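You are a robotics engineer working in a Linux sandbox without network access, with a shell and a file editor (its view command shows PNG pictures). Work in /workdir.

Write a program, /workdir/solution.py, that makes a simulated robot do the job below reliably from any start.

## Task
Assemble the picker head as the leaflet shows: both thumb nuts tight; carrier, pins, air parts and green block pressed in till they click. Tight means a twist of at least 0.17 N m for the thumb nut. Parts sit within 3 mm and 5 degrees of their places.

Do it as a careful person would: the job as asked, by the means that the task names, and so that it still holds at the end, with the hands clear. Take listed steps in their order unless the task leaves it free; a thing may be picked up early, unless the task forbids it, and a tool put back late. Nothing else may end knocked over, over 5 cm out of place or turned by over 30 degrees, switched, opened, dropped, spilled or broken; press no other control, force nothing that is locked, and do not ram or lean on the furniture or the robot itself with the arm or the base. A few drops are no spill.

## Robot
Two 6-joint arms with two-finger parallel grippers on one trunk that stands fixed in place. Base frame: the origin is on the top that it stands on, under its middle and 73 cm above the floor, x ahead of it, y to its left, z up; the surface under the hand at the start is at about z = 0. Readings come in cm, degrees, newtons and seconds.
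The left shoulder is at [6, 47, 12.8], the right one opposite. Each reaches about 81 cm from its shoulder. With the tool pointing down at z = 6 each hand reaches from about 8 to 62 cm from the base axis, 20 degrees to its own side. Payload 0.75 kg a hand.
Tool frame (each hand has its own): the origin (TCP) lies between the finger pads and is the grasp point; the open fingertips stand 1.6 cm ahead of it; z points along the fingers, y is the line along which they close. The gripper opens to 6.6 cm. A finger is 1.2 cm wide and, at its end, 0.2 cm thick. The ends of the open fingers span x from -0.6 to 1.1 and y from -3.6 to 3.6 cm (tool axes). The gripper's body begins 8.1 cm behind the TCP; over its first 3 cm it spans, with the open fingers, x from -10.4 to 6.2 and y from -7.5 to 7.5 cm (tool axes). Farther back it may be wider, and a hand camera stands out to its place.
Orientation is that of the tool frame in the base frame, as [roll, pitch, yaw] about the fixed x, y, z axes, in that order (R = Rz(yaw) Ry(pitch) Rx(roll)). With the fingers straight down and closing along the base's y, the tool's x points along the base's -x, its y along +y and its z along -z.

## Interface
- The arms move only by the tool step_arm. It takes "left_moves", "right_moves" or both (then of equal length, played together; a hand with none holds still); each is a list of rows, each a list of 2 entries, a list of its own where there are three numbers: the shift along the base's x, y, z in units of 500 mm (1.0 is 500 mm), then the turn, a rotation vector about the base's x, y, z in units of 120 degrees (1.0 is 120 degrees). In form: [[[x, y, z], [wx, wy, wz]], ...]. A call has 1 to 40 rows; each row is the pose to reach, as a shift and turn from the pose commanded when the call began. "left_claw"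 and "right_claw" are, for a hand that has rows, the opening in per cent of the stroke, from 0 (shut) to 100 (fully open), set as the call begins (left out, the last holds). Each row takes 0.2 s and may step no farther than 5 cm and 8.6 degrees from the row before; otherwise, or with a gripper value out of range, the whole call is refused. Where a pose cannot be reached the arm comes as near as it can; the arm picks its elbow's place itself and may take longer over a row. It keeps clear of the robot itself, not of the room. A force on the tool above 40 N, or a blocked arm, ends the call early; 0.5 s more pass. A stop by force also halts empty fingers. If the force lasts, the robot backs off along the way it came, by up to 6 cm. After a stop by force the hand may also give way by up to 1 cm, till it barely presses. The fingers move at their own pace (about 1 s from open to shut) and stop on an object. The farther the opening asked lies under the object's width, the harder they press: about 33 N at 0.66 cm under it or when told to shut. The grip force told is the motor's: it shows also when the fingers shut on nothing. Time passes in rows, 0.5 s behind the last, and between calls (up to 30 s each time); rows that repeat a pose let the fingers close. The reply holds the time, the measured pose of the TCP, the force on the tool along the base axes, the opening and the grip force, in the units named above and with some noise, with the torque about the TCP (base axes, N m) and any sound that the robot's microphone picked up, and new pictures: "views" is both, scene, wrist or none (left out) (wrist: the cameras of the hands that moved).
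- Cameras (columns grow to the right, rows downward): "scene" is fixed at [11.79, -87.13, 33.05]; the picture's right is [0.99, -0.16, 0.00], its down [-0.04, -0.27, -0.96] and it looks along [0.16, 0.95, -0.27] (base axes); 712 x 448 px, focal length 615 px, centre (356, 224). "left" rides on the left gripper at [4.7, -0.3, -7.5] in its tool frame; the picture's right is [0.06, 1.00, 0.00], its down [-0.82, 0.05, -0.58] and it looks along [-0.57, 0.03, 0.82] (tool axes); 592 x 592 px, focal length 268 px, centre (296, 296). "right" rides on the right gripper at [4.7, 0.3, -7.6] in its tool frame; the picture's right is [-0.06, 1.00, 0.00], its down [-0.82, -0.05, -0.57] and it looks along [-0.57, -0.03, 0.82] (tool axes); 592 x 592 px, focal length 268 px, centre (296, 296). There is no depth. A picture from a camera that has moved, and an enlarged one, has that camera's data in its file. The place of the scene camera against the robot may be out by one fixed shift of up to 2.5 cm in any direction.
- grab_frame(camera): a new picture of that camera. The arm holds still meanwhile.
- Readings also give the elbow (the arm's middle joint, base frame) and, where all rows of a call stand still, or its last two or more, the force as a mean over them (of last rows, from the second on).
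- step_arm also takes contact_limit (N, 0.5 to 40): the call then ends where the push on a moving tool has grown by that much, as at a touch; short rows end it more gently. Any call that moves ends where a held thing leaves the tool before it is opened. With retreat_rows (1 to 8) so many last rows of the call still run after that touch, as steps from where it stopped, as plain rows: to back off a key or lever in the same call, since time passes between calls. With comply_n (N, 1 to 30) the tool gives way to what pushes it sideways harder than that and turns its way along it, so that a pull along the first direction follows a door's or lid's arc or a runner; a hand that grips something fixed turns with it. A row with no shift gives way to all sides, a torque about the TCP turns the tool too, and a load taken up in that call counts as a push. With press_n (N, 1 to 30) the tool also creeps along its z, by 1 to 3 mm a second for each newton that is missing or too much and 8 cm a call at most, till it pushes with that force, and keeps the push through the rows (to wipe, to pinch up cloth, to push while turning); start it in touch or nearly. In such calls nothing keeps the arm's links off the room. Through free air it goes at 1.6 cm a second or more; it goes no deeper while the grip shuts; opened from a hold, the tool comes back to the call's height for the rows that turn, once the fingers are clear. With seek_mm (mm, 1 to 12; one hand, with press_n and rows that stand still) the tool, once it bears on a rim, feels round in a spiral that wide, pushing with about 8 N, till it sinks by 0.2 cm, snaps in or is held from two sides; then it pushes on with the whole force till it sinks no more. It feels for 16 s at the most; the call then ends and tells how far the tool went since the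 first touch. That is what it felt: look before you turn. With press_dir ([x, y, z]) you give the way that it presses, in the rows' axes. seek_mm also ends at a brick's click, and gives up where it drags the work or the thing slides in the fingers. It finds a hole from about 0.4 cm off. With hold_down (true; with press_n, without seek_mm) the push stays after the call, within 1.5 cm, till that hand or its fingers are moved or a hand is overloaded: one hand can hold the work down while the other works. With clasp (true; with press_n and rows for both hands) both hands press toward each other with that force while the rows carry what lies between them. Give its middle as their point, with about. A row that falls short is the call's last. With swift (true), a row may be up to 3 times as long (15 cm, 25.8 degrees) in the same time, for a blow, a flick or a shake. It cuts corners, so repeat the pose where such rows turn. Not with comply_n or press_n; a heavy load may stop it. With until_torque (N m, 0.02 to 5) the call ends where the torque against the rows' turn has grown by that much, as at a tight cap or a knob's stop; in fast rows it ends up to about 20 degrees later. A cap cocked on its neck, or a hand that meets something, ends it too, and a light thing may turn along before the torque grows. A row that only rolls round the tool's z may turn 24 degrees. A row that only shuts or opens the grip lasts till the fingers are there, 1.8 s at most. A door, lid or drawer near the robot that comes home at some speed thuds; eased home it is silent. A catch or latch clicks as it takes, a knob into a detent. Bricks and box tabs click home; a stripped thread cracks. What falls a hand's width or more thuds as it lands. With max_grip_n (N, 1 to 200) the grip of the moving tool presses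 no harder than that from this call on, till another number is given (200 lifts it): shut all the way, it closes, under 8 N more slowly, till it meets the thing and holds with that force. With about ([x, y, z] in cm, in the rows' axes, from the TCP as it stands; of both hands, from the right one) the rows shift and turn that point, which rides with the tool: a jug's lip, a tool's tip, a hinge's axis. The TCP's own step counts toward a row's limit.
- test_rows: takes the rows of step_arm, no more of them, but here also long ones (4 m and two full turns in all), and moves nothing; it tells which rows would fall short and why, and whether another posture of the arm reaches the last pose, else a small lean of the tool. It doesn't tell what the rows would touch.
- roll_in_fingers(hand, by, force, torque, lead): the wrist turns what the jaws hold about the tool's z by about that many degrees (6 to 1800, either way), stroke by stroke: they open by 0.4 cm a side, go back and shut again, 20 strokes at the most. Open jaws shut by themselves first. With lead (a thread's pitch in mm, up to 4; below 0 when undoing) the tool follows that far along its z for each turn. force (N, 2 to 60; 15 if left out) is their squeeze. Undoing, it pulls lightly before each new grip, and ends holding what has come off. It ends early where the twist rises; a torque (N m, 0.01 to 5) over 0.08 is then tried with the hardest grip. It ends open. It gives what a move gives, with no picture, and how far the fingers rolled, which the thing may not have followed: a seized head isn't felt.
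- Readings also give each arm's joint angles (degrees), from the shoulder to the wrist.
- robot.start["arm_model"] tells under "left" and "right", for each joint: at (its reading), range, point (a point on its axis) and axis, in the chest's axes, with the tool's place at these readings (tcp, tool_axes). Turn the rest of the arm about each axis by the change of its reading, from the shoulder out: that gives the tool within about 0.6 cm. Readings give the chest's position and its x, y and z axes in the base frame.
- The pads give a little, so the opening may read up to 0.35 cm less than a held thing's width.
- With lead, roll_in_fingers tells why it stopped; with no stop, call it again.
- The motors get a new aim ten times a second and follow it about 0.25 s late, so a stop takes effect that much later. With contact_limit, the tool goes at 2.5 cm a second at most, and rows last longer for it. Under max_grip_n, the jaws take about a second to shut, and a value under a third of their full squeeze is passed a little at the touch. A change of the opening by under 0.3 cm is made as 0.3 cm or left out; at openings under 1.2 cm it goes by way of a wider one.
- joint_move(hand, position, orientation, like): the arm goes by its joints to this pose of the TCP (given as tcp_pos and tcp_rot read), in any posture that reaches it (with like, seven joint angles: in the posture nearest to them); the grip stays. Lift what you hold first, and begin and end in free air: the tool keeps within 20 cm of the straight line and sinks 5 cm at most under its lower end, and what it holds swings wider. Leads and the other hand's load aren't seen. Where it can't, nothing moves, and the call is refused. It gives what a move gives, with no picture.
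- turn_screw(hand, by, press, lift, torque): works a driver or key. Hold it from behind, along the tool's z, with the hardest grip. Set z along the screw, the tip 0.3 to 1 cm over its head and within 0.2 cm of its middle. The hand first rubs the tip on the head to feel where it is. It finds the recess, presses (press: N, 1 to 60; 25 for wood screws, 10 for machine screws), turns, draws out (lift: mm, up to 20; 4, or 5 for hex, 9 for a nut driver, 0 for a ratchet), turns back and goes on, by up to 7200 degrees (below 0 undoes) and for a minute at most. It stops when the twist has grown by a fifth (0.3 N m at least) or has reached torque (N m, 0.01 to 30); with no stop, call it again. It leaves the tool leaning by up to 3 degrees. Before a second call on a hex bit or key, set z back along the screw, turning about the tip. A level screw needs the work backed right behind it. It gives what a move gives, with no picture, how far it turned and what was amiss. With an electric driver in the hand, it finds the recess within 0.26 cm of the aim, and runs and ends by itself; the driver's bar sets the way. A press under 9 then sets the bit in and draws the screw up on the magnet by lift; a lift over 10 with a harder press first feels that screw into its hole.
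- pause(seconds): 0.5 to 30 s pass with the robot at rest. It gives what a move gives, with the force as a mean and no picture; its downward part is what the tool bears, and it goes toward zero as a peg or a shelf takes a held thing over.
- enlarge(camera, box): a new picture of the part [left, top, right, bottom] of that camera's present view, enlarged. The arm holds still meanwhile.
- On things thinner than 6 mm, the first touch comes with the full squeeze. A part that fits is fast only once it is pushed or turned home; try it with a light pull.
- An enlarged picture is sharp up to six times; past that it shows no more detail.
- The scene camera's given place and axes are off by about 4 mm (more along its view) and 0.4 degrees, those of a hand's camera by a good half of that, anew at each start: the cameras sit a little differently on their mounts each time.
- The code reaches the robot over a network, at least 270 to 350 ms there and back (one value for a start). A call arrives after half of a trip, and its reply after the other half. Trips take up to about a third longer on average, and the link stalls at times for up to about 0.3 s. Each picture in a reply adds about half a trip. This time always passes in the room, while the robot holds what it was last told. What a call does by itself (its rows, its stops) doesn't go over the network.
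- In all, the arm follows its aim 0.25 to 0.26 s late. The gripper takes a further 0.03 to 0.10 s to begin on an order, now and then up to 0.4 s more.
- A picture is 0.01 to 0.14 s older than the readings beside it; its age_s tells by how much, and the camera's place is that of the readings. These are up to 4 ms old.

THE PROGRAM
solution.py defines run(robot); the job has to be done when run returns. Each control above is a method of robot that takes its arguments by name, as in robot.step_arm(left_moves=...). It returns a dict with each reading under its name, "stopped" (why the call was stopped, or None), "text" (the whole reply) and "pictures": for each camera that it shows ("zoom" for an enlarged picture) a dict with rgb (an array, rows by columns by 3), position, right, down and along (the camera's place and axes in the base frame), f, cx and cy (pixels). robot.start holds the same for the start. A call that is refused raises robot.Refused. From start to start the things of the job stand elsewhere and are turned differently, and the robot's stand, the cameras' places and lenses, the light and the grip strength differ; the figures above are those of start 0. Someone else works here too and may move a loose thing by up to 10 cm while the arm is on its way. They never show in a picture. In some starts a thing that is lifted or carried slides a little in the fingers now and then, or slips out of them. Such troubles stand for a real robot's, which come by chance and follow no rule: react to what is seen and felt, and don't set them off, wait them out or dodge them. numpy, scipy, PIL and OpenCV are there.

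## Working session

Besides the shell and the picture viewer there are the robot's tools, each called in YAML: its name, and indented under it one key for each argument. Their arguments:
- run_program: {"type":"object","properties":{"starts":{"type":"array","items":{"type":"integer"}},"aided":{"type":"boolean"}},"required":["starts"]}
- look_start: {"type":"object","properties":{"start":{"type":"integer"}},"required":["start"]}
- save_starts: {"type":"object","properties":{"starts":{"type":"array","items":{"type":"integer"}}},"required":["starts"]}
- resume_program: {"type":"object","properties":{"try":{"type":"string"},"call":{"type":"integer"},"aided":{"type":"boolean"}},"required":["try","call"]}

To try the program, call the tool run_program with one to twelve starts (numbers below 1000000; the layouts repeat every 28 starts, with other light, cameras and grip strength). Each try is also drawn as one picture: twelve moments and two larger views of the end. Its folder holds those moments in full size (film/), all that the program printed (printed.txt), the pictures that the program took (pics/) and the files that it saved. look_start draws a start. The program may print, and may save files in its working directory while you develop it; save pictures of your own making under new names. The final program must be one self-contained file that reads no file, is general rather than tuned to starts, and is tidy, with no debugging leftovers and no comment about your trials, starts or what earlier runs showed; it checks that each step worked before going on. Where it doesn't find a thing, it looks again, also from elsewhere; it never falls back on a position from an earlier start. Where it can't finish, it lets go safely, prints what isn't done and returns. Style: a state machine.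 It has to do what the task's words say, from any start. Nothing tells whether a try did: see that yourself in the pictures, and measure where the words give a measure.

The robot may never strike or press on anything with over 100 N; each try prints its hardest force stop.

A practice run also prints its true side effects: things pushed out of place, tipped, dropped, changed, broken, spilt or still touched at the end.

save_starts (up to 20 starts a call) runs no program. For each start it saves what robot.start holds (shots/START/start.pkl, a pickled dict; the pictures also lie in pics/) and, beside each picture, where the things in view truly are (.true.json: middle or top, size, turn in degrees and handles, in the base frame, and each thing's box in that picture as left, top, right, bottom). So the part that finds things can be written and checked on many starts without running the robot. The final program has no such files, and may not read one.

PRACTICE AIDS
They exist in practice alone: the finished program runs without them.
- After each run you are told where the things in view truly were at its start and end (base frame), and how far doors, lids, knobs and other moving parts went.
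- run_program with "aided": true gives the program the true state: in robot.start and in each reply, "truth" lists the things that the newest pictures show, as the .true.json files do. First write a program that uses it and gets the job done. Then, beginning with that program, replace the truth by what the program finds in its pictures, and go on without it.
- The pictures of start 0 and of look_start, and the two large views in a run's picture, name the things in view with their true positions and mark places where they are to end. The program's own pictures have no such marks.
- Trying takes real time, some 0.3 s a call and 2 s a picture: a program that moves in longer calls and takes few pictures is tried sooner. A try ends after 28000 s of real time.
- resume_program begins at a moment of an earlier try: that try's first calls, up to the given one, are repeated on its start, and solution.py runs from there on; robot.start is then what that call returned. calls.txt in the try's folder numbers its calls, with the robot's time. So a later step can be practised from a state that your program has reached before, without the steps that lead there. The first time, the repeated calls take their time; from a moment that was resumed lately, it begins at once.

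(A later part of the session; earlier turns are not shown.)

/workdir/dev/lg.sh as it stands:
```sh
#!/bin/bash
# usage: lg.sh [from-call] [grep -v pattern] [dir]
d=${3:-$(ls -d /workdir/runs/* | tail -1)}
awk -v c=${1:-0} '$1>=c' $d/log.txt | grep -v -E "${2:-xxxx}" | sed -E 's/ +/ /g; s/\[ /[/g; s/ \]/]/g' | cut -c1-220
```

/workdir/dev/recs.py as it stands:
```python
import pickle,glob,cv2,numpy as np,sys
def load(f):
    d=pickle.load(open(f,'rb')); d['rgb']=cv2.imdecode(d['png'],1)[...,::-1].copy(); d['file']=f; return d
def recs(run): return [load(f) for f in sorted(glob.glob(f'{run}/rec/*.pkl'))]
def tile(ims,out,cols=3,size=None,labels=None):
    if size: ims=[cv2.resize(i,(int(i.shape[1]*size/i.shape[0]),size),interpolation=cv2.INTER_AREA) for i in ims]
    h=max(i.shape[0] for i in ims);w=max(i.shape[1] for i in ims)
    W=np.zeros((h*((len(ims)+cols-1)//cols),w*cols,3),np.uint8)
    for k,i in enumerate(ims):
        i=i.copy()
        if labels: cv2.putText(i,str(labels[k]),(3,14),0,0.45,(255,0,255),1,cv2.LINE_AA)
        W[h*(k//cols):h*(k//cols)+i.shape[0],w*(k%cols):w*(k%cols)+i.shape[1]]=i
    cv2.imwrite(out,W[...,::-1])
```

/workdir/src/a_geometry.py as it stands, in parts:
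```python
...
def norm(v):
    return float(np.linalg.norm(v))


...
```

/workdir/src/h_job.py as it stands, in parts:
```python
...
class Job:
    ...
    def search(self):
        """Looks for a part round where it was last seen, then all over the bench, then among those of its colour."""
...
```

```bash
cd /workdir && sh dev/lg.sh 1000 'xxxx' runs/046_start30 | awk '$1<1092' | cut -c1-200; tail -n 3 runs/046_start28/log.txt; tail -n 3 runs/046_start38/log.txt; tail -n 3 runs/046_start38/printed.txt
```

```text
1000 2669s grip 3.14 -> 3.14 0.2
1001 2672s slide r [0.06 4.56 16.19] err [-0.01 0. 0.6 0.17 -0.3 0.05] F [-13. -21. -8.] 
1001 2672s VERIFY thumb nut 
1003 2672s localise 0.86 n 373 corr [-0.02 -0.07 0. -0.01 0.06 0.02]
1003 2672s seated 0.69 miss [0.03 0.03 -0.1 -0.79 0.02 0.] TRUE-est [0. 0.1 -0.] tilt 0 yaw 144.0 cpu 0.9
1003 2672s CHOOSE thumb nut 09:42
1003 2672s STEADY pin carrier 
1003 2672s PLAN pin carrier 
1003 2672s leg pin carrier right cost 0.5 final 1 pick [-16.17 -14.05 3.38] z[-0.03 0.12 -0.99] x[-0.26 0.96 0.13] open 5.9 place [0. -0.46 13.44] z[0. 0.14 -0.99] x[0. 0.99 0.14] cpu 0.0
1003 2672s APPROACH pin carrier 
1006 2681s localise 0.87 n 251 corr [0. 0.01 -0.03 -0.13 0.05 -0.]
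1006 2681s recognise pin carrier [-16.28 -13.64 1.98] z[-0. 0.01 1.] x[0.96 0.27 0.] TRUE-est [-0. 0. 0.] tilt 0 yaw 16.0 cpu 2.6
1006 2681s agree pin carrier 0.89
1006 2681s PLAN pin carrier 
1006 2681s leg pin carrier right cost 0.3 final 1 pick [-16.16 -14.07 3.33] z[-0.03 0.13 -0.99] x[-0.26 0.96 0.13] open 5.9 place [0. -0.46 13.44] z[0. 0.14 -0.99] x[0. 0.99 0.14] cpu 0.0
1006 2681s GRASP pin carrier 
1007 2687s grip 5.90 -> 5.94 0.0
1008 2689s slide r [-16.16 -14.07 5.33] err [-0.05 -0.06 -0.24 -0.61 0.15 0.14] F [-2. -2. -3.] 
1009 2691s slide r [-16.16 -14.07 4.03] err [-0.04 -0.06 -0.15 -0.28 0.27 0.14] F [-3. -2. -2.] 
1010 2693s slide r [-16.16 -14.07 3.33] err [-0.04 0.02 -0.08 -0.06 -0.06 0.15] F [-2. -3. -2.] 
1011 2695s grip 0.00 -> 4.35 33.1
1012 2698s slide r [-16.19 -14.04 7.79] err [-0. 0.06 -0.23 -0.24 0.07 -0.11] F [4. 7. -2.] TRUE-est [0. 0.09 0.03] tilt 0 yaw 15.0
1012 2698s CARRY pin carrier 
1015 2702s localise 0.86 n 443 corr [0.01 -0. 0.08 0. 0.04 0.1]
1015 2702s held 0.86 change [0.04 -0.01 0.01 -0.21 0.08 0.11] cpu 0.5
1015 2702s miss [-0.14 0.04 3.44 -0.36 -0.06 0.07] TRUE-est [0.04 0.06 -0.04] tilt 0 yaw 0.0
1015 2702s ALIGN pin carrier 
1016 2706s slide r [0.01 -0.45 15.04] err [0.04 -0.01 -0.31 -0.08 0.1 0.11] F [-3. -4. -4.] TRUE-est [-0.04 0.01 -0.14] tilt 0 yaw 0.0
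1017 2708s slide r [0.01 -0.45 15.04] err [-0.05 -0.01 -0.16 -0.08 0.1 0.1] F [-4. -5. -4.] TRUE-est [0.05 0.01 -0.09] tilt 0 yaw 0.0
1019 2708s localise 0.86 n 427 corr [-0.03 -0.03 -0.02 -0.05 0.08 0.06]
1019 2708s held 0.86 change [-0. 0. 0. -0.23 -0.1 -0.07] cpu 0.4
1019 2708s miss [-0.08 -0.04 1.47 -0.23 -0.05 0.19] TRUE-est [0.08 0.04 -0.07] tilt 0 yaw 0.0
1019 2708s INSERT pin carrier 
1020 2712s slide r [0.01 -0.45 14.6] err [-0.01 0.03 0.14 -0.02 -0.16 -0.1] F [-5. -6. -5.] TRUE-est [0. 0.07 -0.04] tilt 0 yaw 0.0
1021 2714s slide r [0.01 -0.45 13.75] err [0.06 0.05 0.27 0.28 -0.29 -0.13] F [7. 9. 6.] TRUE-est [0.03 0.04 -0.03] tilt 0 yaw 0.0
1021 2714s PRESS pin carrier 
1022 2716s push 4 miss [-0. 0.03 0.61 0.17 -0.19 0.07] F [5. 6. 3.] TRUE-est [0. 0.07 -0.01] tilt 0 yaw 0.0
1023 2717s push 8 miss [0.01 0. 0.61 0.17 -0.19 0.08] F [4. 5. 5.] TRUE-est [0.09 0.1 -0.11] tilt 0 yaw 0.0
1024 2719s push 12 miss [-0.03 -0.08 0.52 -0.03 -0.08 0.09] F [2. 3. 8.] TRUE-est [0.03 0.08 -0.02] tilt 0 yaw 0.0
1025 2720s push 16 miss [-0.03 -0.07 0.44 -0.03 -0.18 0.08] F [-5. -6. 7.] TRUE-est [0.03 0.07 -0.04] tilt 0 yaw 0.0
1026 2722s push 20 miss [-0.02 -0.07 0.41 -0.03 -0.18 0.09] F [-0. -1. 15.] TRUE-est [0.02 0.07 -0.11] tilt 0 yaw 0.0
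1027 2724s ! step_arm None | heard: snap
1027 2724s push 24 miss [0.01 -0.06 0.01 -0.12 0.01 0.03] F [9. 11. 23.] TRUE-est [0.09 0.06 -0.11] tilt 0 yaw 0.0
1028 2725s RELEASE pin carrier 
1030 2728s grip 5.15 -> 5.15 0.0
1031 2730s slide r [0.07 -0.55 18.91] err [-0. 0.03 -0.23 -0.31 0.25 -0.18] F [-4. -6. -6.] 
1031 2730s VERIFY pin carrier 
1033 2730s localise 0.89 n 532 corr [0. 0. -0.01 0.01 0.02 0.01]
1033 2730s seated 0.88 miss [0.01 -0.02 -0. -0.02 0.44 -0.08] TRUE-est [0.1 0. -0.1] tilt 0 yaw 0.0 cpu 0.4
1033 2730s CHOOSE pin carrier 09:44
1033 2730s STEADY pin 
1036 2746s grip 6.20 -> 6.26 0.1
1038 2746s localise 0.82 n 266 corr [0.01 -0.01 -0.01 -0.23 -0.04 -0.05]
1038 2746s host 0.87 [0.04 0.04 -0.02 -0.1 0.24 0.] TRUE-est [0.1 -0. -0.1] tilt 0 yaw 0.0
1039 2750s slide l [0.04 4.45 12.72] err [-0.01 0.06 -0.04 -0.02 0.04 0.16] F [0. 0. -1.] 
1040 2752s slide l [0.04 1.97 12.37] err [-0.03 0.08 0.01 0.02 -0.17 0.1] F [-2. 1. -0.] 
1041 2754s grip 0.00 -> 4.35 32.5
1043 2754s localise 0.83 n 245 corr [-0.02 0.01 0.01 -0.05 -0.03 -0.]
1043 2754s host 0.85 [-0. 0. 0.01 -0.26 -0.35 0.03] TRUE-est [0. -0. -0.1] tilt 0 yaw 0.0
1043 2754s PLAN pin 
1043 2754s leg pin right cost 0.6 final 1 pick [6.01 -16.98 4.19] z[0.13 0.22 -0.97] x[-0.48 -0.84 -0.26] open 2.6 place [1.24 1.29 15.29] z[0.14 0.22 -0.97] x[-0.48 -0.84 -0.26] cpu 0.0
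1043 2754s leg pin right cost 0.5 final 1 pick [6.01 -19.98 4.19] z[0.13 0.22 -0.97] x[-0.48 -0.84 -0.26] open 2.6 place [1.24 1.29 15.29] z[0.14 0.22 -0.97] x[-0.48 -0.84 -0.26] cpu 0.0
1043 2754s leg pin right cost 0.5 final 1 pick [6.01 -22.98 4.19] z[0.13 0.22 -0.97] x[-0.48 -0.84 -0.26] open 2.6 place [1.24 1.29 15.29] z[0.14 0.22 -0.97] x[-0.48 -0.84 -0.26] cpu 0.0
1043 2754s leg pin right cost 0.5 final 1 pick [6.01 -25.99 4.19] z[0.18 0.18 -0.97] x[-0.68 -0.68 -0.26] open 2.6 place [1.24 1.29 15.29] z[0.14 0.22 -0.97] x[-0.48 -0.84 -0.26] cpu 0.0
1043 2754s APPROACH pin 
1046 2759s localise 0.82 n 376 corr [-0.04 -0.03 -0.03 -0.04 0.04 0.04]
1046 2759s agree pin 0.87
1046 2759s PLAN pin 
1046 2759s leg pin right cost 0.4 final 1 pick [6.01 -22.98 4.19] z[0.13 0.22 -0.97] x[-0.48 -0.84 -0.26] open 2.6 place [1.24 1.29 15.29] z[0.14 0.22 -0.97] x[-0.48 -0.84 -0.26] cpu 0.0
1046 2759s GRASP pin 
1047 2762s grip 2.60 -> 2.54 0.0
1048 2764s slide r [6.01 -22.98 6.19] err [-0.02 0.03 -0.02 0.1 0.11 0.22] F [0. 0. -2.] 
1049 2766s slide r [6.01 -22.98 4.89] err [0.02 -0.02 -0.01 -0.11 0.06 -0.04] F [7. 3. 0.] 
1050 2768s slide r [6.01 -22.98 4.19] err [-0.16 -0.06 -0.03 -0.16 0.34 0.15] F [-3. -0. -2.] 
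1051 2770s slide r [6.01 -22.98 4.19] err [0.11 -0. 0.09 0.01 -0.34 0.04] F [2. -0. -1.] 
1052 2772s grip 0.00 -> 0.96 33.6
1053 2774s slide r [6.08 -22.93 7.26] err [0.05 -0.02 -0.05 -0.11 0.08 -0.2] F [5. 4. 1.] TRUE-est [0.02 0.04 -0.05] tilt 1 yaw -88.0
1053 2774s CARRY pin 
1056 2778s localise 0.83 n 309 corr [-0.05 -0.06 0.02 -0.01 0.05 -0.02]
1056 2778s held 0.81 change [-0. -0.01 0. 1.84 -0.37 7.42] cpu 0.4
1056 2778s host 0.87 [-0.03 -0.01 0.01 -0.26 -0.33 -0.06] TRUE-est [0. 0.1 -0.] tilt 0 yaw 0.0
1056 2778s miss [-0.1 0.06 3.67 0.38 0.33 0.] TRUE-est [0.09 0.09 -0.11] tilt 1 yaw -88.0
1056 2778s ALIGN pin 
1057 2782s slide r [1.25 1.35 17.08] err [0.02 -0.03 0.03 0.03 -0.07 0.01] F [-6. -8. -6.] TRUE-est [0.07 0.08 -0.16] tilt 1 yaw -88.0
1059 2782s localise 0.81 n 274 corr [-0.01 -0.04 0.02 -0.01 -0.05 -0.01]
1059 2782s held 0.82 change [-0.02 -0.01 0.05 0.89 -0.02 2.89] cpu 0.4
1059 2782s host 0.88 [-0.03 -0.01 0.02 -0.27 -0.33 -0.15] TRUE-est [0. 0.1 -0.] tilt 0 yaw 0.0
1059 2782s miss [0.04 -0.04 1.69 -0.01 -0.24 0.] TRUE-est [0.06 0.1 -0.14] tilt 1 yaw -88.0
1059 2782s INSERT pin 
1060 2786s slide r [1.23 1.32 16.68] err [0.09 0.04 0.21 0.25 -0.41 -0.05] F [11. 13. 5.] TRUE-est [-0.01 0.11 -0.09] tilt 1 yaw -88.0
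1061 2788s slide r [1.23 1.32 16.68] err [-0.13 -0.04 -0.25 -0.21 0.56 -0.03] F [-9. -10. -6.] TRUE-est [0.03 0.1 -0.13] tilt 0 yaw -88.0
1062 2790s slide r [1.23 1.32 16.68] err [0.12 0.05 0.12 0.27 -0.19 -0.1] F [3. 4. -1.] TRUE-est [0.08 0.1 -0.1] tilt 1 yaw -88.0
1063 2792s slide r [1.23 1.32 16.68] err [-0.02 -0.12 -0.16 -0.37 0.1 -0.14] F [-8. -10. -6.] TRUE-est [0.01 0.07 -0.12] tilt 1 yaw -88.0
1064 2794s slide r [1.23 1.32 16.68] err [0.01 0.09 -0.01 0.26 0.16 -0.13] F [-3. -3. -4.] TRUE-est [-0.01 0.06 -0.07] tilt 1 yaw -88.0
1065 2796s slide r [1.23 1.32 15.83] err [0.07 0.09 0.43 0.7 -0.46 -0.09] F [16. 21. 7.] TRUE-est [0.02 0.06 -0.06] tilt 3 yaw -88.0
1065 2796s PRESS pin 
1066 2798s push 4 miss [-0.08 -0.15 0.99 -0.03 -0.12 0.] F [-4. -5. -4.] TRUE-est [0.08 0.11 -0.14] tilt 4 yaw -88.0
1067 2799s push 8 miss [-0.08 -0.11 1.01 0.1 -0.09 0.] F [-10. -12. -6.] TRUE-est [0.08 0.06 -0.06] tilt 4 yaw -88.0
1068 2800s push 12 miss [-0.1 -0.18 0.89 -0.15 0.07 -0.] F [-8. -11. -2.] TRUE-est [-0. 0.13 -0.14] tilt 4 yaw -88.0
1069 2802s push 16 miss [-0.05 -0.14 0.88 -0.12 -0.06 -0.] F [1. 1. 10.] TRUE-est [0.05 0.1 -0.13] tilt 4 yaw -88.0
1070 2804s push 20 miss [-0.02 -0.11 0.85 0.02 -0.03 0.] F [5. 7. 18.] TRUE-est [0.02 0.06 -0.11] tilt 4 yaw -88.0
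1071 2805s push 24 miss [0.02 -0.06 0.79 0.19 -0.14 0.] F [8. 11. 23.] TRUE-est [0.08 0.11 -0.04] tilt 6 yaw -87.0
1072 2807s push 28 miss [-0. -0.05 0.62 0.14 -0.22 0.] F [9. 12. 24.] TRUE-est [0.1 0.1 0.13] tilt 8 yaw -87.0
1073 2809s push 32 miss [-0.02 -0.09 0.17 -0.2 -0.01 -0.] F [5. 7. 24.] TRUE-est [0.12 0.25 0.58] tilt 10 yaw -87.0
1074 2810s ! step_arm stopped in row 4 (right hand): the force on the tool passed its limit at 40 N (the readings are from after the stop); the commanded pose is now the measured one | stopped in row 
1074 2810s push 36 miss [0.07 -0.04 -0.4 -0.23 0.12 -0.] F [10. 13. 32.] TRUE-est [0.32 0.5 0.95] tilt 22 yaw -85.0
1077 2812s localise 0.80 n 241 corr [-0.03 -0.04 0.01 0.02 -0.02 -0.03]
1077 2812s held 0.87 change [-0.78 -0.01 -0.99 -5.2 23.34 -8.77] cpu 0.4
1077 2812s host 0.89 [0.01 -0.07 0.02 -0.31 -0.21 -0.17] TRUE-est [-0. 0.1 -0.1] tilt 1 yaw 0.0
1077 2812s miss [0.22 0.39 1. -20.18 12.48 -0.14] TRUE-est [0.02 0.11 -0.24] tilt 22 yaw -85.0
1077 2812s FAILED 1 Trouble('it does not click') -> recover
1077 2812s RECOVER pin 
1079 2817s slide r [1.37 1.3 16.66] err [0.1 0.03 0.79 0.41 -0.47 -0.06] F [-6. -8. -8.] TRUE-est [0. 0.11 -0.22] tilt 21 yaw -85.0
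1081 2817s localise 0.82 n 268 corr [-0.01 -0.01 0.03 0.05 -0.01 -0.03]
1081 2817s held 0.89 change [0. 0. -0. -0.03 0.1 -0.36] cpu 0.4
1081 2817s host 0.86 [0.01 -0.07 0. -0.43 -0.05 -0.17] TRUE-est [-0. 0.1 -0.1] tilt 1 yaw 0.0
1081 2817s miss [0.42 0.48 3.22 -19.49 11.27 -0.1] TRUE-est [0.02 0.13 -0.15] tilt 21 yaw -85.0
1081 2817s PLAN pin 
1081 2817s leg pin right cost 17.4 final 1 pick [1.46 1.32 17.48] z[0.15 0.22 -0.96] x[-0.48 -0.83 -0.27] open 6.6 place [1.08 1.02 14.12] z[0.45 0.43 -0.79] x[-0.55 -0.56 -0.62] cpu 0.1
1081 2817s CARRY pin 
1084 2822s localise 0.82 n 169 corr [-0.09 -0.06 -0.05 -0.01 0.09 -0.06]
1084 2822s held 0.89 change [0. 0. -0. -6.85 -0.22 -8.31] cpu 0.4
1084 2822s host 0.85 [-0.02 0.01 -0.03 -0.48 0.13 -0.2] TRUE-est [0. -0. -0.1] tilt 1 yaw 0.0
1084 2822s miss [-0.04 0.16 4.01 0.87 -0.43 0.] TRUE-est [0.1 0.06 -0.1] tilt 2 yaw -102.0
1084 2822s ALIGN pin 
1084 2822s FAILED 2 Trouble('the hand has no room at the seat') -> recover
1084 2822s RECOVER pin 
1087 2825s localise 0.79 n 201 corr [0.01 -0.02 0.04 0.04 -0.11 -0.06]
1087 2825s held 0.91 change [0. -0. -0. -0.17 0.33 -0.27] cpu 0.5
1087 2825s host 0.90 [-0.06 -0.07 -0.03 -0.54 0.15 -0.13] TRUE-est [0.1 0.1 -0.1] tilt 1 yaw 0.0
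1087 2825s miss [-0. 0.2 4.07 0.71 -0.23 0.] TRUE-est [0.1 0.1 -0.06] tilt 2 yaw -102.0
1087 2825s PLAN pin 
1087 2825s leg pin right cost 20.1 final 1 pick [1.02 1.24 18.15] z[0.45 0.44 -0.78] x[-0.55 -0.55 -0.63] open 6.6 place [1.03 1.03 14.09] z[0.45 0.43 -0.79] x[-0.55 -0.56 -0.62] cpu 0.1
1087 2825s CARRY pin 
1090 2829s localise 0.85 n 215 corr [-0.01 -0.01 0. 0. -0.02 -0.01]
1090 2829s held 0.90 change [-0.01 -0. 0.01 2.25 -0.37 3.] cpu 0.2
1090 2829s host 0.87 [-0.02 -0.07 -0.02 -0.42 0.13 -0.22] TRUE-est [0. 0.1 -0.1] tilt 1 yaw 0.0
1090 2829s miss [-0.05 -0.05 3.65 0.04 -0.29 0.] TRUE-est [0.11 0.15 -0.15] tilt 2 yaw -101.0
1090 2829s ALIGN pin 
1090 2829s FAILED 3 Trouble('the hand has no room at the seat') -> recover
1090 2829s RECOVER pin 
  58  111s PLAN air silencer 
  58  111s   leg air silencer right cost 8.1 final 0 pick [-10.94 -33.36   1.78] z[ 0.08 -0.33 -0.94] x[ 0.89 -0.4   0.22] open 2.1 place [-13.06 -11.97   2.64] z[-0.22  0.13 -0.97] x[-0.84  0.48  0.26] cpu 1.0
  58  111s APPROACH air silencer 
  57  102s   found air fitting  [  0.15 -31.99   0.69] z[-0.98  0.18 -0.  ] x[-0.18 -0.98  0.03]
  57  102s   found piston ? [-9.21  5.71  3.54] z[ 0.01 -0.    1.  ] x[ 1.    0.02 -0.01]
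  57  102s cpu 306.09995561299996
```

```bash
cd /workdir && cat > /tmp/ps.py <<'EOF'
import glob,re,sys
want=sys.argv[1]
for d in sorted(glob.glob('runs/04[456]_*')):
    try: L=open(d+'/log.txt').read().split('\n')
    except: continue
    cur=None
    for l in L:
        m=re.search(r' (PRESS|RELEASE|FAILED|RECOVER) ?(.*)',l)
        if m and m[1]=='PRESS': cur=[] if m[2].strip()==want else None; c=l[:5]; continue
        if cur is not None:
            p=re.search(r'push (\d+) miss \[([^\]]*)\] F \[([^\]]*)\](.*)',l)
            if p:
                v=[float(x) for x in p[2].split()]; F=[float(x) for x in p[3].split()]
                t=re.search(r'tilt (\d+)',p[4])
                cur.append('%.2f/%d%s'%(v[2],F[2],'t'+t[1] if t and int(t[1])>2 else ''))
            if 'snap' in l: cur.append('*')
            if m: print(d[5:],c,' '.join(cur),m[1][:4]); cur=None
EOF
python /tmp/ps.py pin
```

```text
044_start0  735  0.93/-3 0.97/-2 0.86/2 0.76/8 0.36/11t4 * -0.06/20t4 RELE
044_start0  769  0.79/-4 0.53/8 0.42/11 * -0.09/16 RELE
044_start0  799  0.60/5 0.46/6 * 0.04/12 RELE
044_start0  835  0.73/-2 0.72/-4 0.65/1 0.30/11t5 * -0.22/16t5 RELE
044_start10  862  0.56/10 0.44/13 * -0.03/20 RELE
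044_start10  894  0.62/1 0.42/12 * -0.08/19 RELE
044_start10  927  0.45/13 0.41/10 * -0.04/15 RELE
044_start10  957  0.49/9 0.24/16 * -0.05/18 RELE
044_start2  659  0.90/-4 0.85/7 0.76/9 0.69/11 0.47/11 * -0.01/16 RELE
044_start2  698  0.55/0 0.54/10 0.53/9 0.35/8 * -0.09/19 RELE
044_start2  729  1.01/-3 0.87/-1 0.56/5 0.39/13 * -0.04/24 RELE
044_start2  768  0.40/12t4 0.41/1t4 0.37/3t3 0.10/15t3 * -0.17/18t3 RELE
044_start4  818  0.47/4 * -0.06/16 RELE
044_start4  847  0.66/6 0.65/1 0.48/3 * -0.03/14 RELE
044_start4  878  0.49/10 0.47/4 0.17/12 * -0.04/21 RELE
044_start4  908  0.66/2 0.39/14 * -0.02/11 RELE
044_start5  758  0.62/-3 0.62/9 0.61/1 0.48/12 * -0.05/14 RELE
044_start5  788  0.65/-1 0.63/9 0.60/7 0.40/13 * -0.07/21 RELE
044_start5  820  0.84/7 0.73/10 0.50/12 * -0.01/12 RELE
044_start5  852  0.65/2 0.66/-3 0.65/10 0.48/12 * -0.02/16 RELE
044_start6  653  0.43/9 0.42/10 0.40/11 * 0.00/22 RELE
044_start6  684  0.84/-2 0.62/3 0.37/16 * -0.06/20 RELE
044_start6  713  0.84/-6 0.92/-5 0.92/2 0.75/4 0.51/14 * -0.02/18 RELE
044_start6  744  0.49/12t3 0.40/7t3 0.36/13t3 * -0.02/20t3 RELE
044_start7  937  0.63/3 0.51/5 * -0.04/13 RELE
044_start7  965  0.70/4 0.66/11 0.50/10 * -0.02/13 RELE
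044_start7  996  0.62/7 0.59/6 0.44/7 * -0.04/14 RELE
044_start7 1025  0.62/9 0.60/9 0.42/9 * -0.05/21 RELE
044_start8  663  0.73/7 0.72/5 0.51/8 * 0.09/14 RELE
044_start8  692  0.67/3t3 * 0.14/13t3 RELE
044_start8  723  1.11/-6 1.16/-2 0.89/-2t4 0.51/4t4 * -0.01/12t3 RELE
044_start8  753  0.63/2 0.67/1 0.48/9 0.11/15 * -0.18/24 RELE
045_start11  649  0.64/0 0.56/10 0.37/11 * -0.04/18 RELE
045_start11  678  0.64/5t3 0.43/11 * -0.10/16 RELE
045_start11  709  0.51/10t3 0.38/13t3 * -0.02/19t3 RELE
045_start11  739  0.85/-3t5 0.67/1t6 0.46/11t6 0.28/17t6 * -0.12/23t5 RELE
045_start12  731  0.68/10 0.58/7 0.48/12 0.42/7 * -0.02/15 RELE
045_start12  763  0.72/-2 0.61/11 0.52/11 0.40/13 * -0.07/20 RELE
045_start12  795  0.65/4 0.50/12 0.34/13 * -0.08/23 RELE
045_start12  830  0.65/10 0.64/6 0.57/6 0.42/16 * -0.01/13 RELE
045_start13  847  0.63/5t3 0.49/8 0.34/6 * -0.19/14 RELE
045_start13  876  0.89/-4 0.69/1 0.49/11 * -0.06/14 RELE
045_start13  905  0.61/8 0.58/8 0.44/14 * -0.02/16 RELE
045_start13  941  0.61/0 0.52/8 0.26/13 * -0.25/16 RELE
045_start14  702  0.72/2t3 0.51/12t3 0.34/16t3 * -0.05/22t3 RELE
045_start14  732  0.74/-1 0.61/9 0.37/14 * -0.01/12 RELE
045_start14  764  0.40/11 * -0.08/12 RELE
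045_start14  795  0.60/8t3 0.33/15t3 * -0.03/15t3 RELE
045_start15  670  0.67/3 0.45/14 * 0.01/15 RELE
045_start15  701  0.61/2 * -0.01/13 RELE
045_start15  735  0.66/-1 0.52/10 0.33/16 * -0.04/20 RELE
045_start15  765  0.46/4 * -0.06/14 RELE
045_start16  786  0.62/10 0.55/4 0.50/3 0.40/12 * -0.05/21 RELE
045_start16  817  0.44/2 0.42/11 * 0.08/7 RELE
045_start16  847  0.51/8 0.41/10 * -0.06/10 RELE
045_start16  877  0.71/-2 0.46/12 0.41/14 * 0.01/13 RELE
045_start17  732  0.66/3 0.53/2 0.28/15 * -0.15/16 RELE
045_start17  761  0.61/2 0.61/3 0.46/4 0.33/16 * -0.10/23 RELE
045_start17  794  0.44/8t3 0.31/11t3 * -0.12/18 RELE
045_start17  828  0.37/7t3 0.29/8t3 * -0.18/14t3 RELE
045_start3  632  0.81/3 0.78/6 0.63/7 0.34/16 * -0.07/24 RELE
045_start3  667  0.61/2 0.34/11 * -0.06/21 RELE
045_start3  696  0.44/8 * -0.05/12 RELE
045_start3  724  0.70/3 0.65/-3 0.54/1 0.39/12 * -0.11/18 RELE
045_start7  689  0.57/8 0.50/5 0.38/11 * -0.08/20 RELE
045_start7  721  0.84/-3 0.81/1 0.66/7 0.38/13 * -0.08/24 RELE
045_start7  751  0.52/0 0.52/6 0.37/11 * -0.01/7 RELE
045_start7  780  0.73/-1 0.55/11 0.40/15 * -0.06/19 RELE
045_start9  760  0.82/1 0.72/-1 0.69/11 0.47/15 * 0.00/17 RELE
045_start9  792  0.69/3 0.49/14 * 0.03/10 RELE
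045_start9  822  0.49/8 0.41/15 * 0.02/19 RELE
045_start9  853  0.90/-5t3 0.93/5t4 0.84/-3t3 0.63/2t3 0.29/17t3 * -0.10/21t3 RELE
046_start29  652  0.77/-3 0.73/7 0.44/13 * 0.01/13 RELE
046_start29  684  0.64/3 0.46/11 * -0.02/16 RELE
046_start29  713  0.45/6 * -0.00/14 RELE
046_start29  740  0.51/9 0.51/4 0.49/7 0.28/10 * -0.00/17 RELE
046_start30 1065  0.99/-4t4 1.01/-6t4 0.89/-2t4 0.88/10t4 0.85/18t4 0.79/23t6 0.62/24t8 0.17/24t10 -0.40/32t22 FAIL
046_start32  696  0.65/6t3 0.38/14t3 * -0.01/19 RELE
046_start32  728  0.87/-5t3 0.86/1t5 0.84/3t5 0.38/12t5 * -0.06/9t6 RELE
046_start32  763  0.57/9 0.54/5 0.46/5 0.38/13 * -0.05/23 RELE
046_start32  793  0.65/-1 0.55/10 * -0.01/13 RELE
046_start33  764  0.82/-4 0.70/8 0.66/1 0.54/13 * -0.03/11 RELE
046_start33  795  0.58/7 0.47/12 0.37/15 * -0.06/15 RELE
046_start33  826  0.57/5 0.47/12 * 0.06/11 RELE
046_start33  864  0.71/-5 0.79/-3t4 0.60/3t4 0.36/11t4 * -0.18/20t4 RELE
046_start34  709  0.66/7t3 0.43/7 * -0.07/19 RELE
046_start34  738  0.46/8t4 0.33/13t4 * -0.06/14t3 RELE
046_start34  767  0.95/-4t3 0.94/2t4 0.87/1t4 0.66/10t4 * 0.05/12t3 RELE
046_start34  799  0.69/-2 0.70/2 0.60/10 0.41/15 * 0.01/19 RELE
046_start36  614  0.64/-1 0.55/11 * -0.01/9 RELE
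046_start36  642  0.77/4 0.55/8 * 0.02/9 RELE
046_start36  671  0.52/9 * -0.04/9 RELE
046_start36  702  0.60/5 0.45/13 0.10/12 * -0.06/16 RELE
046_start41  668  0.79/-4 0.77/7 0.64/10 0.37/15 * -0.04/24 RELE
046_start41  698  0.69/0 0.59/2 0.38/10 * -0.05/21 RELE
046_start41  729  0.80/0 0.82/-2 0.84/6 0.68/2 0.42/7 * -0.04/22 RELE
046_start41  763  0.52/11 0.51/9 0.42/10 * -0.02/15 RELE
046_start44  697  0.65/8 0.47/11 0.18/12 * -0.03/14 RELE
046_start44  730  0.76/5 0.76/0 0.68/7 0.62/4 0.40/12 * -0.07/16 RELE
046_start44  763  0.83/3 0.83/-3 0.80/6 0.56/3 * -0.11/12 RELE
046_start44  794  0.58/7 0.47/6 0.10/11 * -0.11/19 RELE
```

```bash
cd /workdir && sh dev/lg.sh 0 'localise|slide|PLAN|STEADY' runs/046_start30 | awk '$1<95' | grep -v "agree" | cut -c1-200 | head -40;  sh dev/lg.sh 0 'localise|slide|PLAN|STEADY' runs/046_start30 | awk '$1>50 && $1<95' | grep -E "agree|recog" | tail -24 | cut -c1-160; ls runs/046_start30/dbg | head -30
```

```text
 0 0s START 
 3 7s CALIBRATE 
 5 14s grip 2.00 -> 1.98 0.0
 10 21s grip 6.60 -> 6.59 0.0
 16 36s grip 2.00 -> 1.95 0.1
 21 42s grip 6.60 -> 6.59 0.2
 24 42s SURVEY 
 57 107s leaflet [22.92 7.26 13.28]
 57 107s found pin [6. -17. 3.54] z[0. 0. 1.] x[1. 0. 0.]
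 57 107s found pin [6. -20. 3.54] z[0. 0. 1.] x[1. 0. 0.]
 57 107s found pin [6. -23. 3.54] z[0. 0. 1.] x[1. 0. 0.]
 57 107s found pin [6. -26. 3.54] z[0. 0. 1.] x[1. 0. 0.]
 57 107s found code reader [4.3 -30.43 3.41] z[-0.01 0.01 1.] x[-0.99 0.12 -0.01]
 57 107s found spring [-24.71 -3.15 1.09] z[-0. 0. 1.] x[0.99 0.13 0.]
 57 107s found insulating plate [5.31 21.5 2.03] z[0. -0. 1.] x[1. -0. -0.]
 57 107s found cylinder block [-26.13 9.86 2.33] z[0. 0.01 1.] x[0.91 0.42 -0.]
 57 107s found end plate [-3.1 21.51 2.04] z[-0.01 0.01 1.] x[1. -0. 0.01]
 57 107s found air silencer [-11.47 -24.52 1.53] z[1. -0.02 -0.03] x[0.04 0.49 0.87]
 57 107s found thumb nut [-9. 9.22 1.65] z[-0. -0. 1.] x[1. 0.04 0.]
 57 107s found pin carrier [-16.29 -13.62 2.03] z[-0.01 0.01 1.] x[0.96 0.27 0.]
 57 107s found piston ? [-8.59 16.32 3.54] z[0. -0. 1.] x[1. -0.08 -0.]
 57 107s found green block ? [9.81 -14.02 1.53] z[-0.89 0.41 0.21] x[-0.4 -0.91 0.1]
 57 107s found thumb nut ? [-7.8 -13.02 1.64] z[0. 0. 1.] x[1. -0.03 -0.]
 57 107s found air fitting ? [9.01 -26.82 1.51] z[-0.05 1. 0.] x[-0.49 -0.03 0.87]
 57 107s cpu 245.185950981
 60 141s recognise air fitting [8.97 -26.82 1.52] z[-0.06 1. -0.01] x[0.5 0.04 0.86] TRUE-est [0. 0. -0.] tilt 90 yaw -176.0 cpu 2.3
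 63 148s recognise green block [9.79 -14.05 1.56] z[-0.89 0.42 0.18] x[-0.42 -0.91 0.01] TRUE-est [0. 0. -0.1] tilt 78 yaw 0.0 cpu 4.9
 66 158s recognise thumb nut [-7.82 -13.03 1.62] z[0. 0.01 1.] x[1. -0.03 -0.] TRUE-est [0. 0. -0.] tilt 0 yaw 159.0 cpu 2.1
 70 169s recognise piston [-8.59 16.27 3.56] z[0. -0. 1.] x[0.99 -0.12 -0.] TRUE-est [-0. 0. -0.1] tilt 0 yaw -16.0 cpu 1.1
 70 169s recognise piston [-8.58 16.25 3.53] z[0. -0.01 1.] x[0.99 -0.12 -0.] TRUE-est [-0. 0.1 -0.] tilt 0 yaw -16.0 cpu 0.6
 73 174s recognise piston [-8.62 16.29 3.56] z[0. -0. 1.] x[0.99 -0.15 -0.] TRUE-est [0. 0. -0.1] tilt 0 yaw -16.0 cpu 1.2
 73 174s recognise piston [-8.62 16.27 3.54] z[-0. -0. 1.] x[0.99 -0.14 -0.] TRUE-est [0. 0. -0.] tilt 0 yaw -16.0 cpu 0.5
 73 174s CHOOSE 08:40
 73 174s leg air silencer right cost 3.7 final 1 pick [-10.16 -24.54 2.65] z[-0.68 0.01 -0.74] x[0.74 -0.02 -0.68] open 2.8 place [-4.42 -6.98 4.75] z[0.53 -0.53 -0.66] x[0.46 -0.46 0.75] cpu 0.2
 73 174s APPROACH air silencer 
 77 190s recognise air silencer [-11.57 -24.52 1.57] z[1. -0.03 -0.05] x[0.03 -0.5 0.87] TRUE-est [0.1 0. -0.1] tilt 92 yaw 88.0 cpu 2.2
 77 190s leg air silencer right cost 3.4 final 1 pick [-10.23 -24.55 2.67] z[-0.69 0.02 -0.72] x[0.72 -0.02 -0.69] open 2.8 place [-4.42 -6.98 4.75] z[0.53 -0.53 -0.66] x[0.46 -0.46 0.75] cpu 0.2
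 77 190s GRASP air silencer 
 78 196s grip 2.80 -> 2.80 0.1
 83 206s grip 0.00 -> 1.15 33.5
 57 107s agree pin carrier 0.78
 57 107s agree pin carrier 0.57
 57 107s agree pin carrier 0.51
 57 107s agree air silencer 0.35
 57 107s agree pin carrier 0.39
 57 107s agree pin carrier 0.36
 57 107s agree piston 0.38
 57 107s agree thumb nut 0.37
 60 141s recognise air fitting [8.97 -26.82 1.52] z[-0.06 1. -0.01] x[0.5 0.04 0.86] TRUE-est [0. 0. -0.] tilt 90 yaw -176.0 cpu 2.3
 60 141s agree air fitting 0.79
 63 148s recognise green block [9.79 -14.05 1.56] z[-0.89 0.42 0.18] x[-0.42 -0.91 0.01] TRUE-est [0. 0. -0.1] tilt 78 yaw 0.0 cpu 4.9
 63 148s agree green block 0.78
 66 158s recognise thumb nut [-7.82 -13.03 1.62] z[0. 0.01 1.] x[1. -0.03 -0.] TRUE-est [0. 0. -0.] tilt 0 yaw 159.0 cpu 2.1
 66 158s agree thumb nut 0.84
 70 169s recognise piston [-8.59 16.27 3.56] z[0. -0. 1.] x[0.99 -0.12 -0.] TRUE-est [-0. 0. -0.1] tilt 0 yaw -16.0 cpu 1.1
 70 169s agree piston 0.55
 70 169s recognise piston [-8.58 16.25 3.53] z[0. -0.01 1.] x[0.99 -0.12 -0.] TRUE-est [-0. 0.1 -0.] tilt 0 yaw -16.0 cpu 0.6
 70 169s agree piston 0.55
 73 174s recognise piston [-8.62 16.29 3.56] z[0. -0. 1.] x[0.99 -0.15 -0.] TRUE-est [0. 0. -0.1] tilt 0 yaw -16.0 cpu 1.2
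 73 174s agree piston 0.58
 73 174s recognise piston [-8.62 16.27 3.54] z[-0. -0. 1.] x[0.99 -0.14 -0.] TRUE-est [0. 0. -0.] tilt 0 yaw -16.0 cpu 0.5
 73 174s agree piston 0.58
 77 190s recognise air silencer [-11.57 -24.52 1.57] z[1. -0.03 -0.05] x[0.03 -0.5 0.87] TRUE-est [0.1 0. -0.1] tilt 92 yaw 88.0 cpu 2.2
 77 190s agree air silencer 0.86
0060_000_rec.jpg
0063_001_rec.jpg
0066_002_rec.jpg
0070_003_rec.jpg
0070_004_rec.jpg
0073_005_rec.jpg
0073_006_rec.jpg
0077_007_rec.jpg
0087_008_held.jpg
0090_009_held.jpg
0100_010_seated.jpg
0103_011_rec.jpg
0112_012_held.jpg
0120_013_rec.jpg
0129_014_held.jpg
0132_015_held.jpg
0148_016_seated.jpg
0151_017_rec.jpg
0154_018_rec.jpg
0164_019_held.jpg
0167_020_held.jpg
0182_021_seated.jpg
0185_022_rec.jpg
0194_023_held.jpg
0203_024_rec.jpg
0215_025_held.jpg
0218_026_held.jpg
0229_027_seated.jpg
0232_028_rec.jpg
0242_029_held.jpg
```

```bash
cd /workdir && cat dev/p1.py; cat dev/sheet.py; python dev/sheet.py 2>&1 | head -3; ls runs/046_start30/dbg | grep -E "^0(07|37|38|40)"
```

```text
exec(open('/workdir/solution.py').read())
import glob
say=lambda *a:None; snap=lambda *a:None
def who(world,points,wanted,but):
    named=[('bench%d'%i,s) for i,s in enumerate(world.bench.solids)]+list(world.furniture.items())+[(p.kind.name,s) for p in world.parts if p not in but for s in p.solids]
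    r=sorted(((s.gap(points)-wanted).min(),n) for n,s in named)[0]
    return '%.2f %s'%r
def L(p): return load_job(glob.glob('/workdir/runs/'+p)[0])[0]
import json
def pic(run,call):
    d='/workdir/runs/'+run
    cs=[int(l.split()[0]) for l in open(d+'/calls.txt') if 'enlarge' in l or 'grab' in l]
    fs=sorted([f for f in glob.glob(d+'/pics/*.png') if not f.split('/')[-1].startswith('000')],key=lambda f:int(f.split('/')[-1].split('_')[0]))
    f=fs[cs.index(call)]; p=json.load(open(f[:-3]+'json')); p['rgb']=cv2.imread(f)[...,::-1]; return p
def over(view,items,label='',gamma=0.6,blockers=()):
    im=(255*(view.smooth/64/255.)**gamma).astype(np.uint8).copy()
    cols=[(255,0,255),(0,255,255),(255,255,0),(255,60,60)]
    for k,(sh,t) in enumerate(items):
        for u,v in outline_of(sh,t,view,blockers,300)[1]:
            cv2.circle(im,(int(round(u*8)),int(round(v*8))),9,cols[k%4],-1,cv2.LINE_8,3)
    cv2.putText(im,label,(3,22),0,0.75,(0,255,0),2,cv2.LINE_AA); return im
import sys; sys.path.insert(0,'/workdir/dev')
from recs import tile
def snaps(run,state): return sorted(glob.glob('/workdir/runs/%s/st/*_%s.pkl'%(run,state)))
def pic_calls(run):
    d='/workdir/runs/'+run
    cs=[(int(l.split()[0]),'enlarge' in l) for l in open(d+'/calls.txt') if 'enlarge' in l or 'grab' in l]
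    fs=sorted([f for f in glob.glob(d+'/pics/*.png') if not f.split('/')[-1].startswith('000')],key=lambda f:int(f.split('/')[-1].split('_')[0]))
    return [(c,f.split('_')[-1][:-4]) for (c,z),f in zip(cs,fs)]
def whole_view(job,run,call):
    hand=dict(pic_calls(run))[call]; arm=job.world.arms[hand=='right']; p=pic(run,call)
    arm.reading=View.given_pose(p)@inv(arm.given_mount); arm.q=inverse(inv(arm.shoulder)@arm.reading); arm.opening=6.6
    arm.state[arm.DRIFT]=0; arm.covariance[arm.DRIFT]=0; arm.covariance[:,arm.DRIFT]=0; arm.covariance[arm.DRIFT,arm.DRIFT]=spread(.07,.2)
    v=arm.view(p); c=v.on_level(v.project(arm.camera()[:3,3]+arm.tool()[:3,:3]@SIGHT),1.0)
    job.world.localise(arm,[v],c); return v
def survey_of(run):
    cache='/workdir/dev/cache/%s.pkl'%run
    if os.path.exists(cache): return load_job_any(cache)
    job=load_job(snaps(run,'choose')[0])[0]; last=int([l for l in open('/workdir/runs/%s/log.txt'%run) if 'leaflet' in l][0].split()[0])
    first=int([l for l in open('/workdir/runs/%s/log.txt'%run) if 'SURVEY' in l][0].split()[0])
    job.world.parts=[]
    views=[whole_view(job,run,c) for c,h in pic_calls(run) if first<c<=last and h!='zoom']
    os.makedirs('/workdir/dev/cache',exist_ok=True); D.job=job
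    Pk(open(cache,'wb'),4).dump((job,views,0)); return load_job_any(cache)
def load_job_any(p): return load_job(p+'')
import sys,glob,cv2
sys.path.insert(0,'/workdir/dev')
from recs import tile
fs=[]
cols=int(sys.argv[1]); size=int(sys.argv[2])
for a in sys.argv[3:]: fs+=sorted(glob.glob(a))
tile([cv2.imread(f)[...,::-1] for f in fs],'/workdir/pics/a.png',cols,size)
print(len(fs))
Traceback (most recent call last):
  File "/workdir/dev/sheet.py", line 5, in <module>
    cols=int(sys.argv[1]); size=int(sys.argv[2])
0070_003_rec.jpg
0070_004_rec.jpg
0073_005_rec.jpg
0073_006_rec.jpg
0077_007_rec.jpg
0377_045_rec.jpg
0377_046_rec.jpg
0380_047_rec.jpg
0380_048_rec.jpg
0383_049_rec.jpg
0383_050_rec.jpg
0387_051_rec.jpg
0387_052_rec.jpg
0403_055_rec.jpg
0403_056_rec.jpg
0406_057_rec.jpg
0406_058_rec.jpg
0409_059_rec.jpg
0409_060_rec.jpg
```

```bash
cd /workdir && d=runs/046_start30/dbg; python dev/sheet.py 3 500 $d/0070_003* $d/0073_005* $d/0377_045* $d/0380_048* $d/0387_052* $d/0406_058*
```

```text
6
```

View /workdir/pics/a.png

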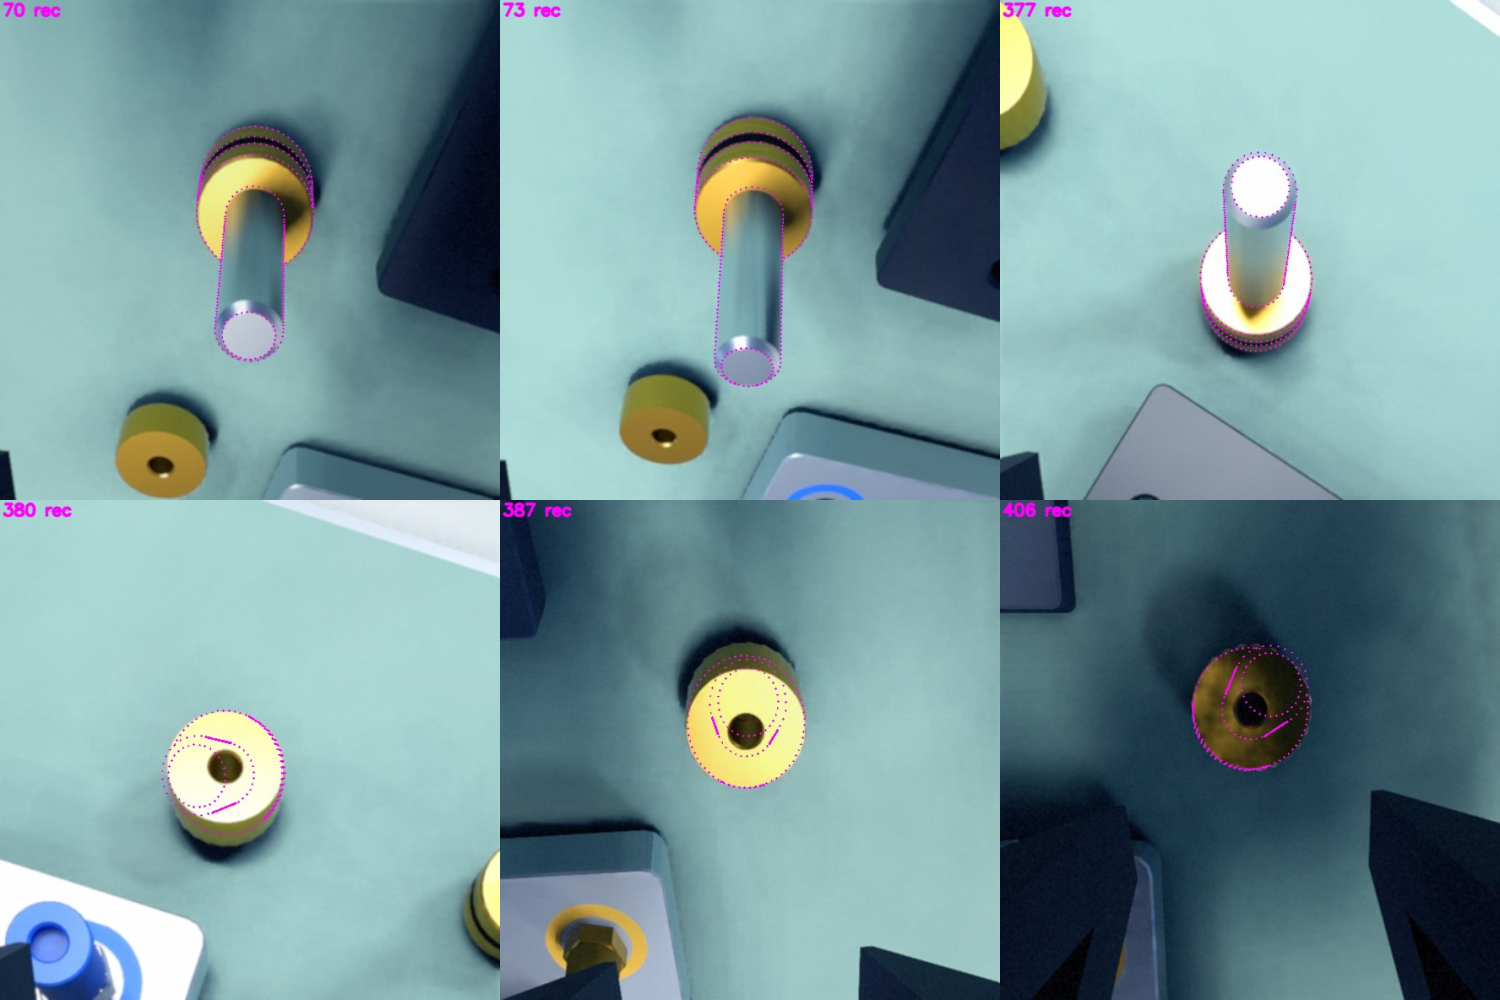

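```bash
cd /workdir && cat > /tmp/ag.py <<'EOF'
import glob,re,collections,numpy as np
good=collections.defaultdict(list); bad=collections.defaultdict(list)
for d in sorted(glob.glob('runs/04[3456]_*')):
    try: L=open(d+'/log.txt').read().split('\n')
    except: continue
    for a,b in zip(L,L[1:]):
        m=re.search(r'recognise ([a-z ]+) \[([^\]]*)\] z\[([^\]]*)\].*TRUE-est \[([^\]]*)\]',a); n=re.search(r'agree .* ([-0-9.]+)$',b)
        if m and n:
            e=np.linalg.norm([float(x) for x in m[4].split()]); z=float(m[3].split()[2])
            (good if e<0.35 else bad)[m[1]+(' up' if z>0.9 else '')].append((float(n[1]),d[5:]+':'+a[:4].strip()))
for k in sorted(set(good)|set(bad)):
    g=sorted(good[k]); b=sorted(bad[k])[::-1]
    print(k,len(g),'good pct',np.percentile([x[0] for x in g] or [0],[0,5,25,50]).round(2),[x for x in g[:3] if x[0]<0.62],'| bad',len(b),[x for x in b[:3] if x[0]>0.5])
EOF
python /tmp/ag.py
```

```text
air fitting 21 good pct [0.78 0.79 0.84 0.85] [] | bad 0 []
air silencer 18 good pct [0.77 0.79 0.83 0.86] [] | bad 0 []
code reader 4 good pct [0.88 0.89 0.92 0.94] [] | bad 0 []
code reader up 11 good pct [0.8  0.82 0.86 0.93] [] | bad 0 []
cylinder block up 11 good pct [0.75 0.76 0.8  0.82] [] | bad 2 []
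end plate up 11 good pct [0.71 0.72 0.78 0.81] [] | bad 0 []
green block 14 good pct [0.73 0.74 0.79 0.87] [] | bad 0 []
insulating plate up 8 good pct [0.9  0.9  0.92 0.93] [] | bad 0 []
pin carrier 4 good pct [0.75 0.77 0.83 0.86] [] | bad 0 []
pin carrier up 5 good pct [0.75 0.77 0.83 0.85] [] | bad 0 []
piston 2 good pct [0.85 0.85 0.86 0.86] [] | bad 14 [(0.65, '046_start30:409'), (0.65, '046_start30:403'), (0.64, '046_start30:510')]
piston up 21 good pct [0.54 0.54 0.55 0.58] [(0.54, '046_start30:377'), (0.54, '046_start30:377'), (0.55, '046_start30:342')] | bad 45 [(0.76, '046_start30:406'), (0.75, '046_start30:533'), (0.75, '046_start30:494')]
spring 3 good pct [0.74 0.74 0.76 0.78] [] | bad 0 []
spring up 5 good pct [0.88 0.88 0.89 0.89] [] | bad 0 []
thumb nut 1 good pct [0.84 0.84 0.84 0.84] [] | bad 2 []
thumb nut up 23 good pct [0.69 0.72 0.78 0.83] [] | bad 0 []
```

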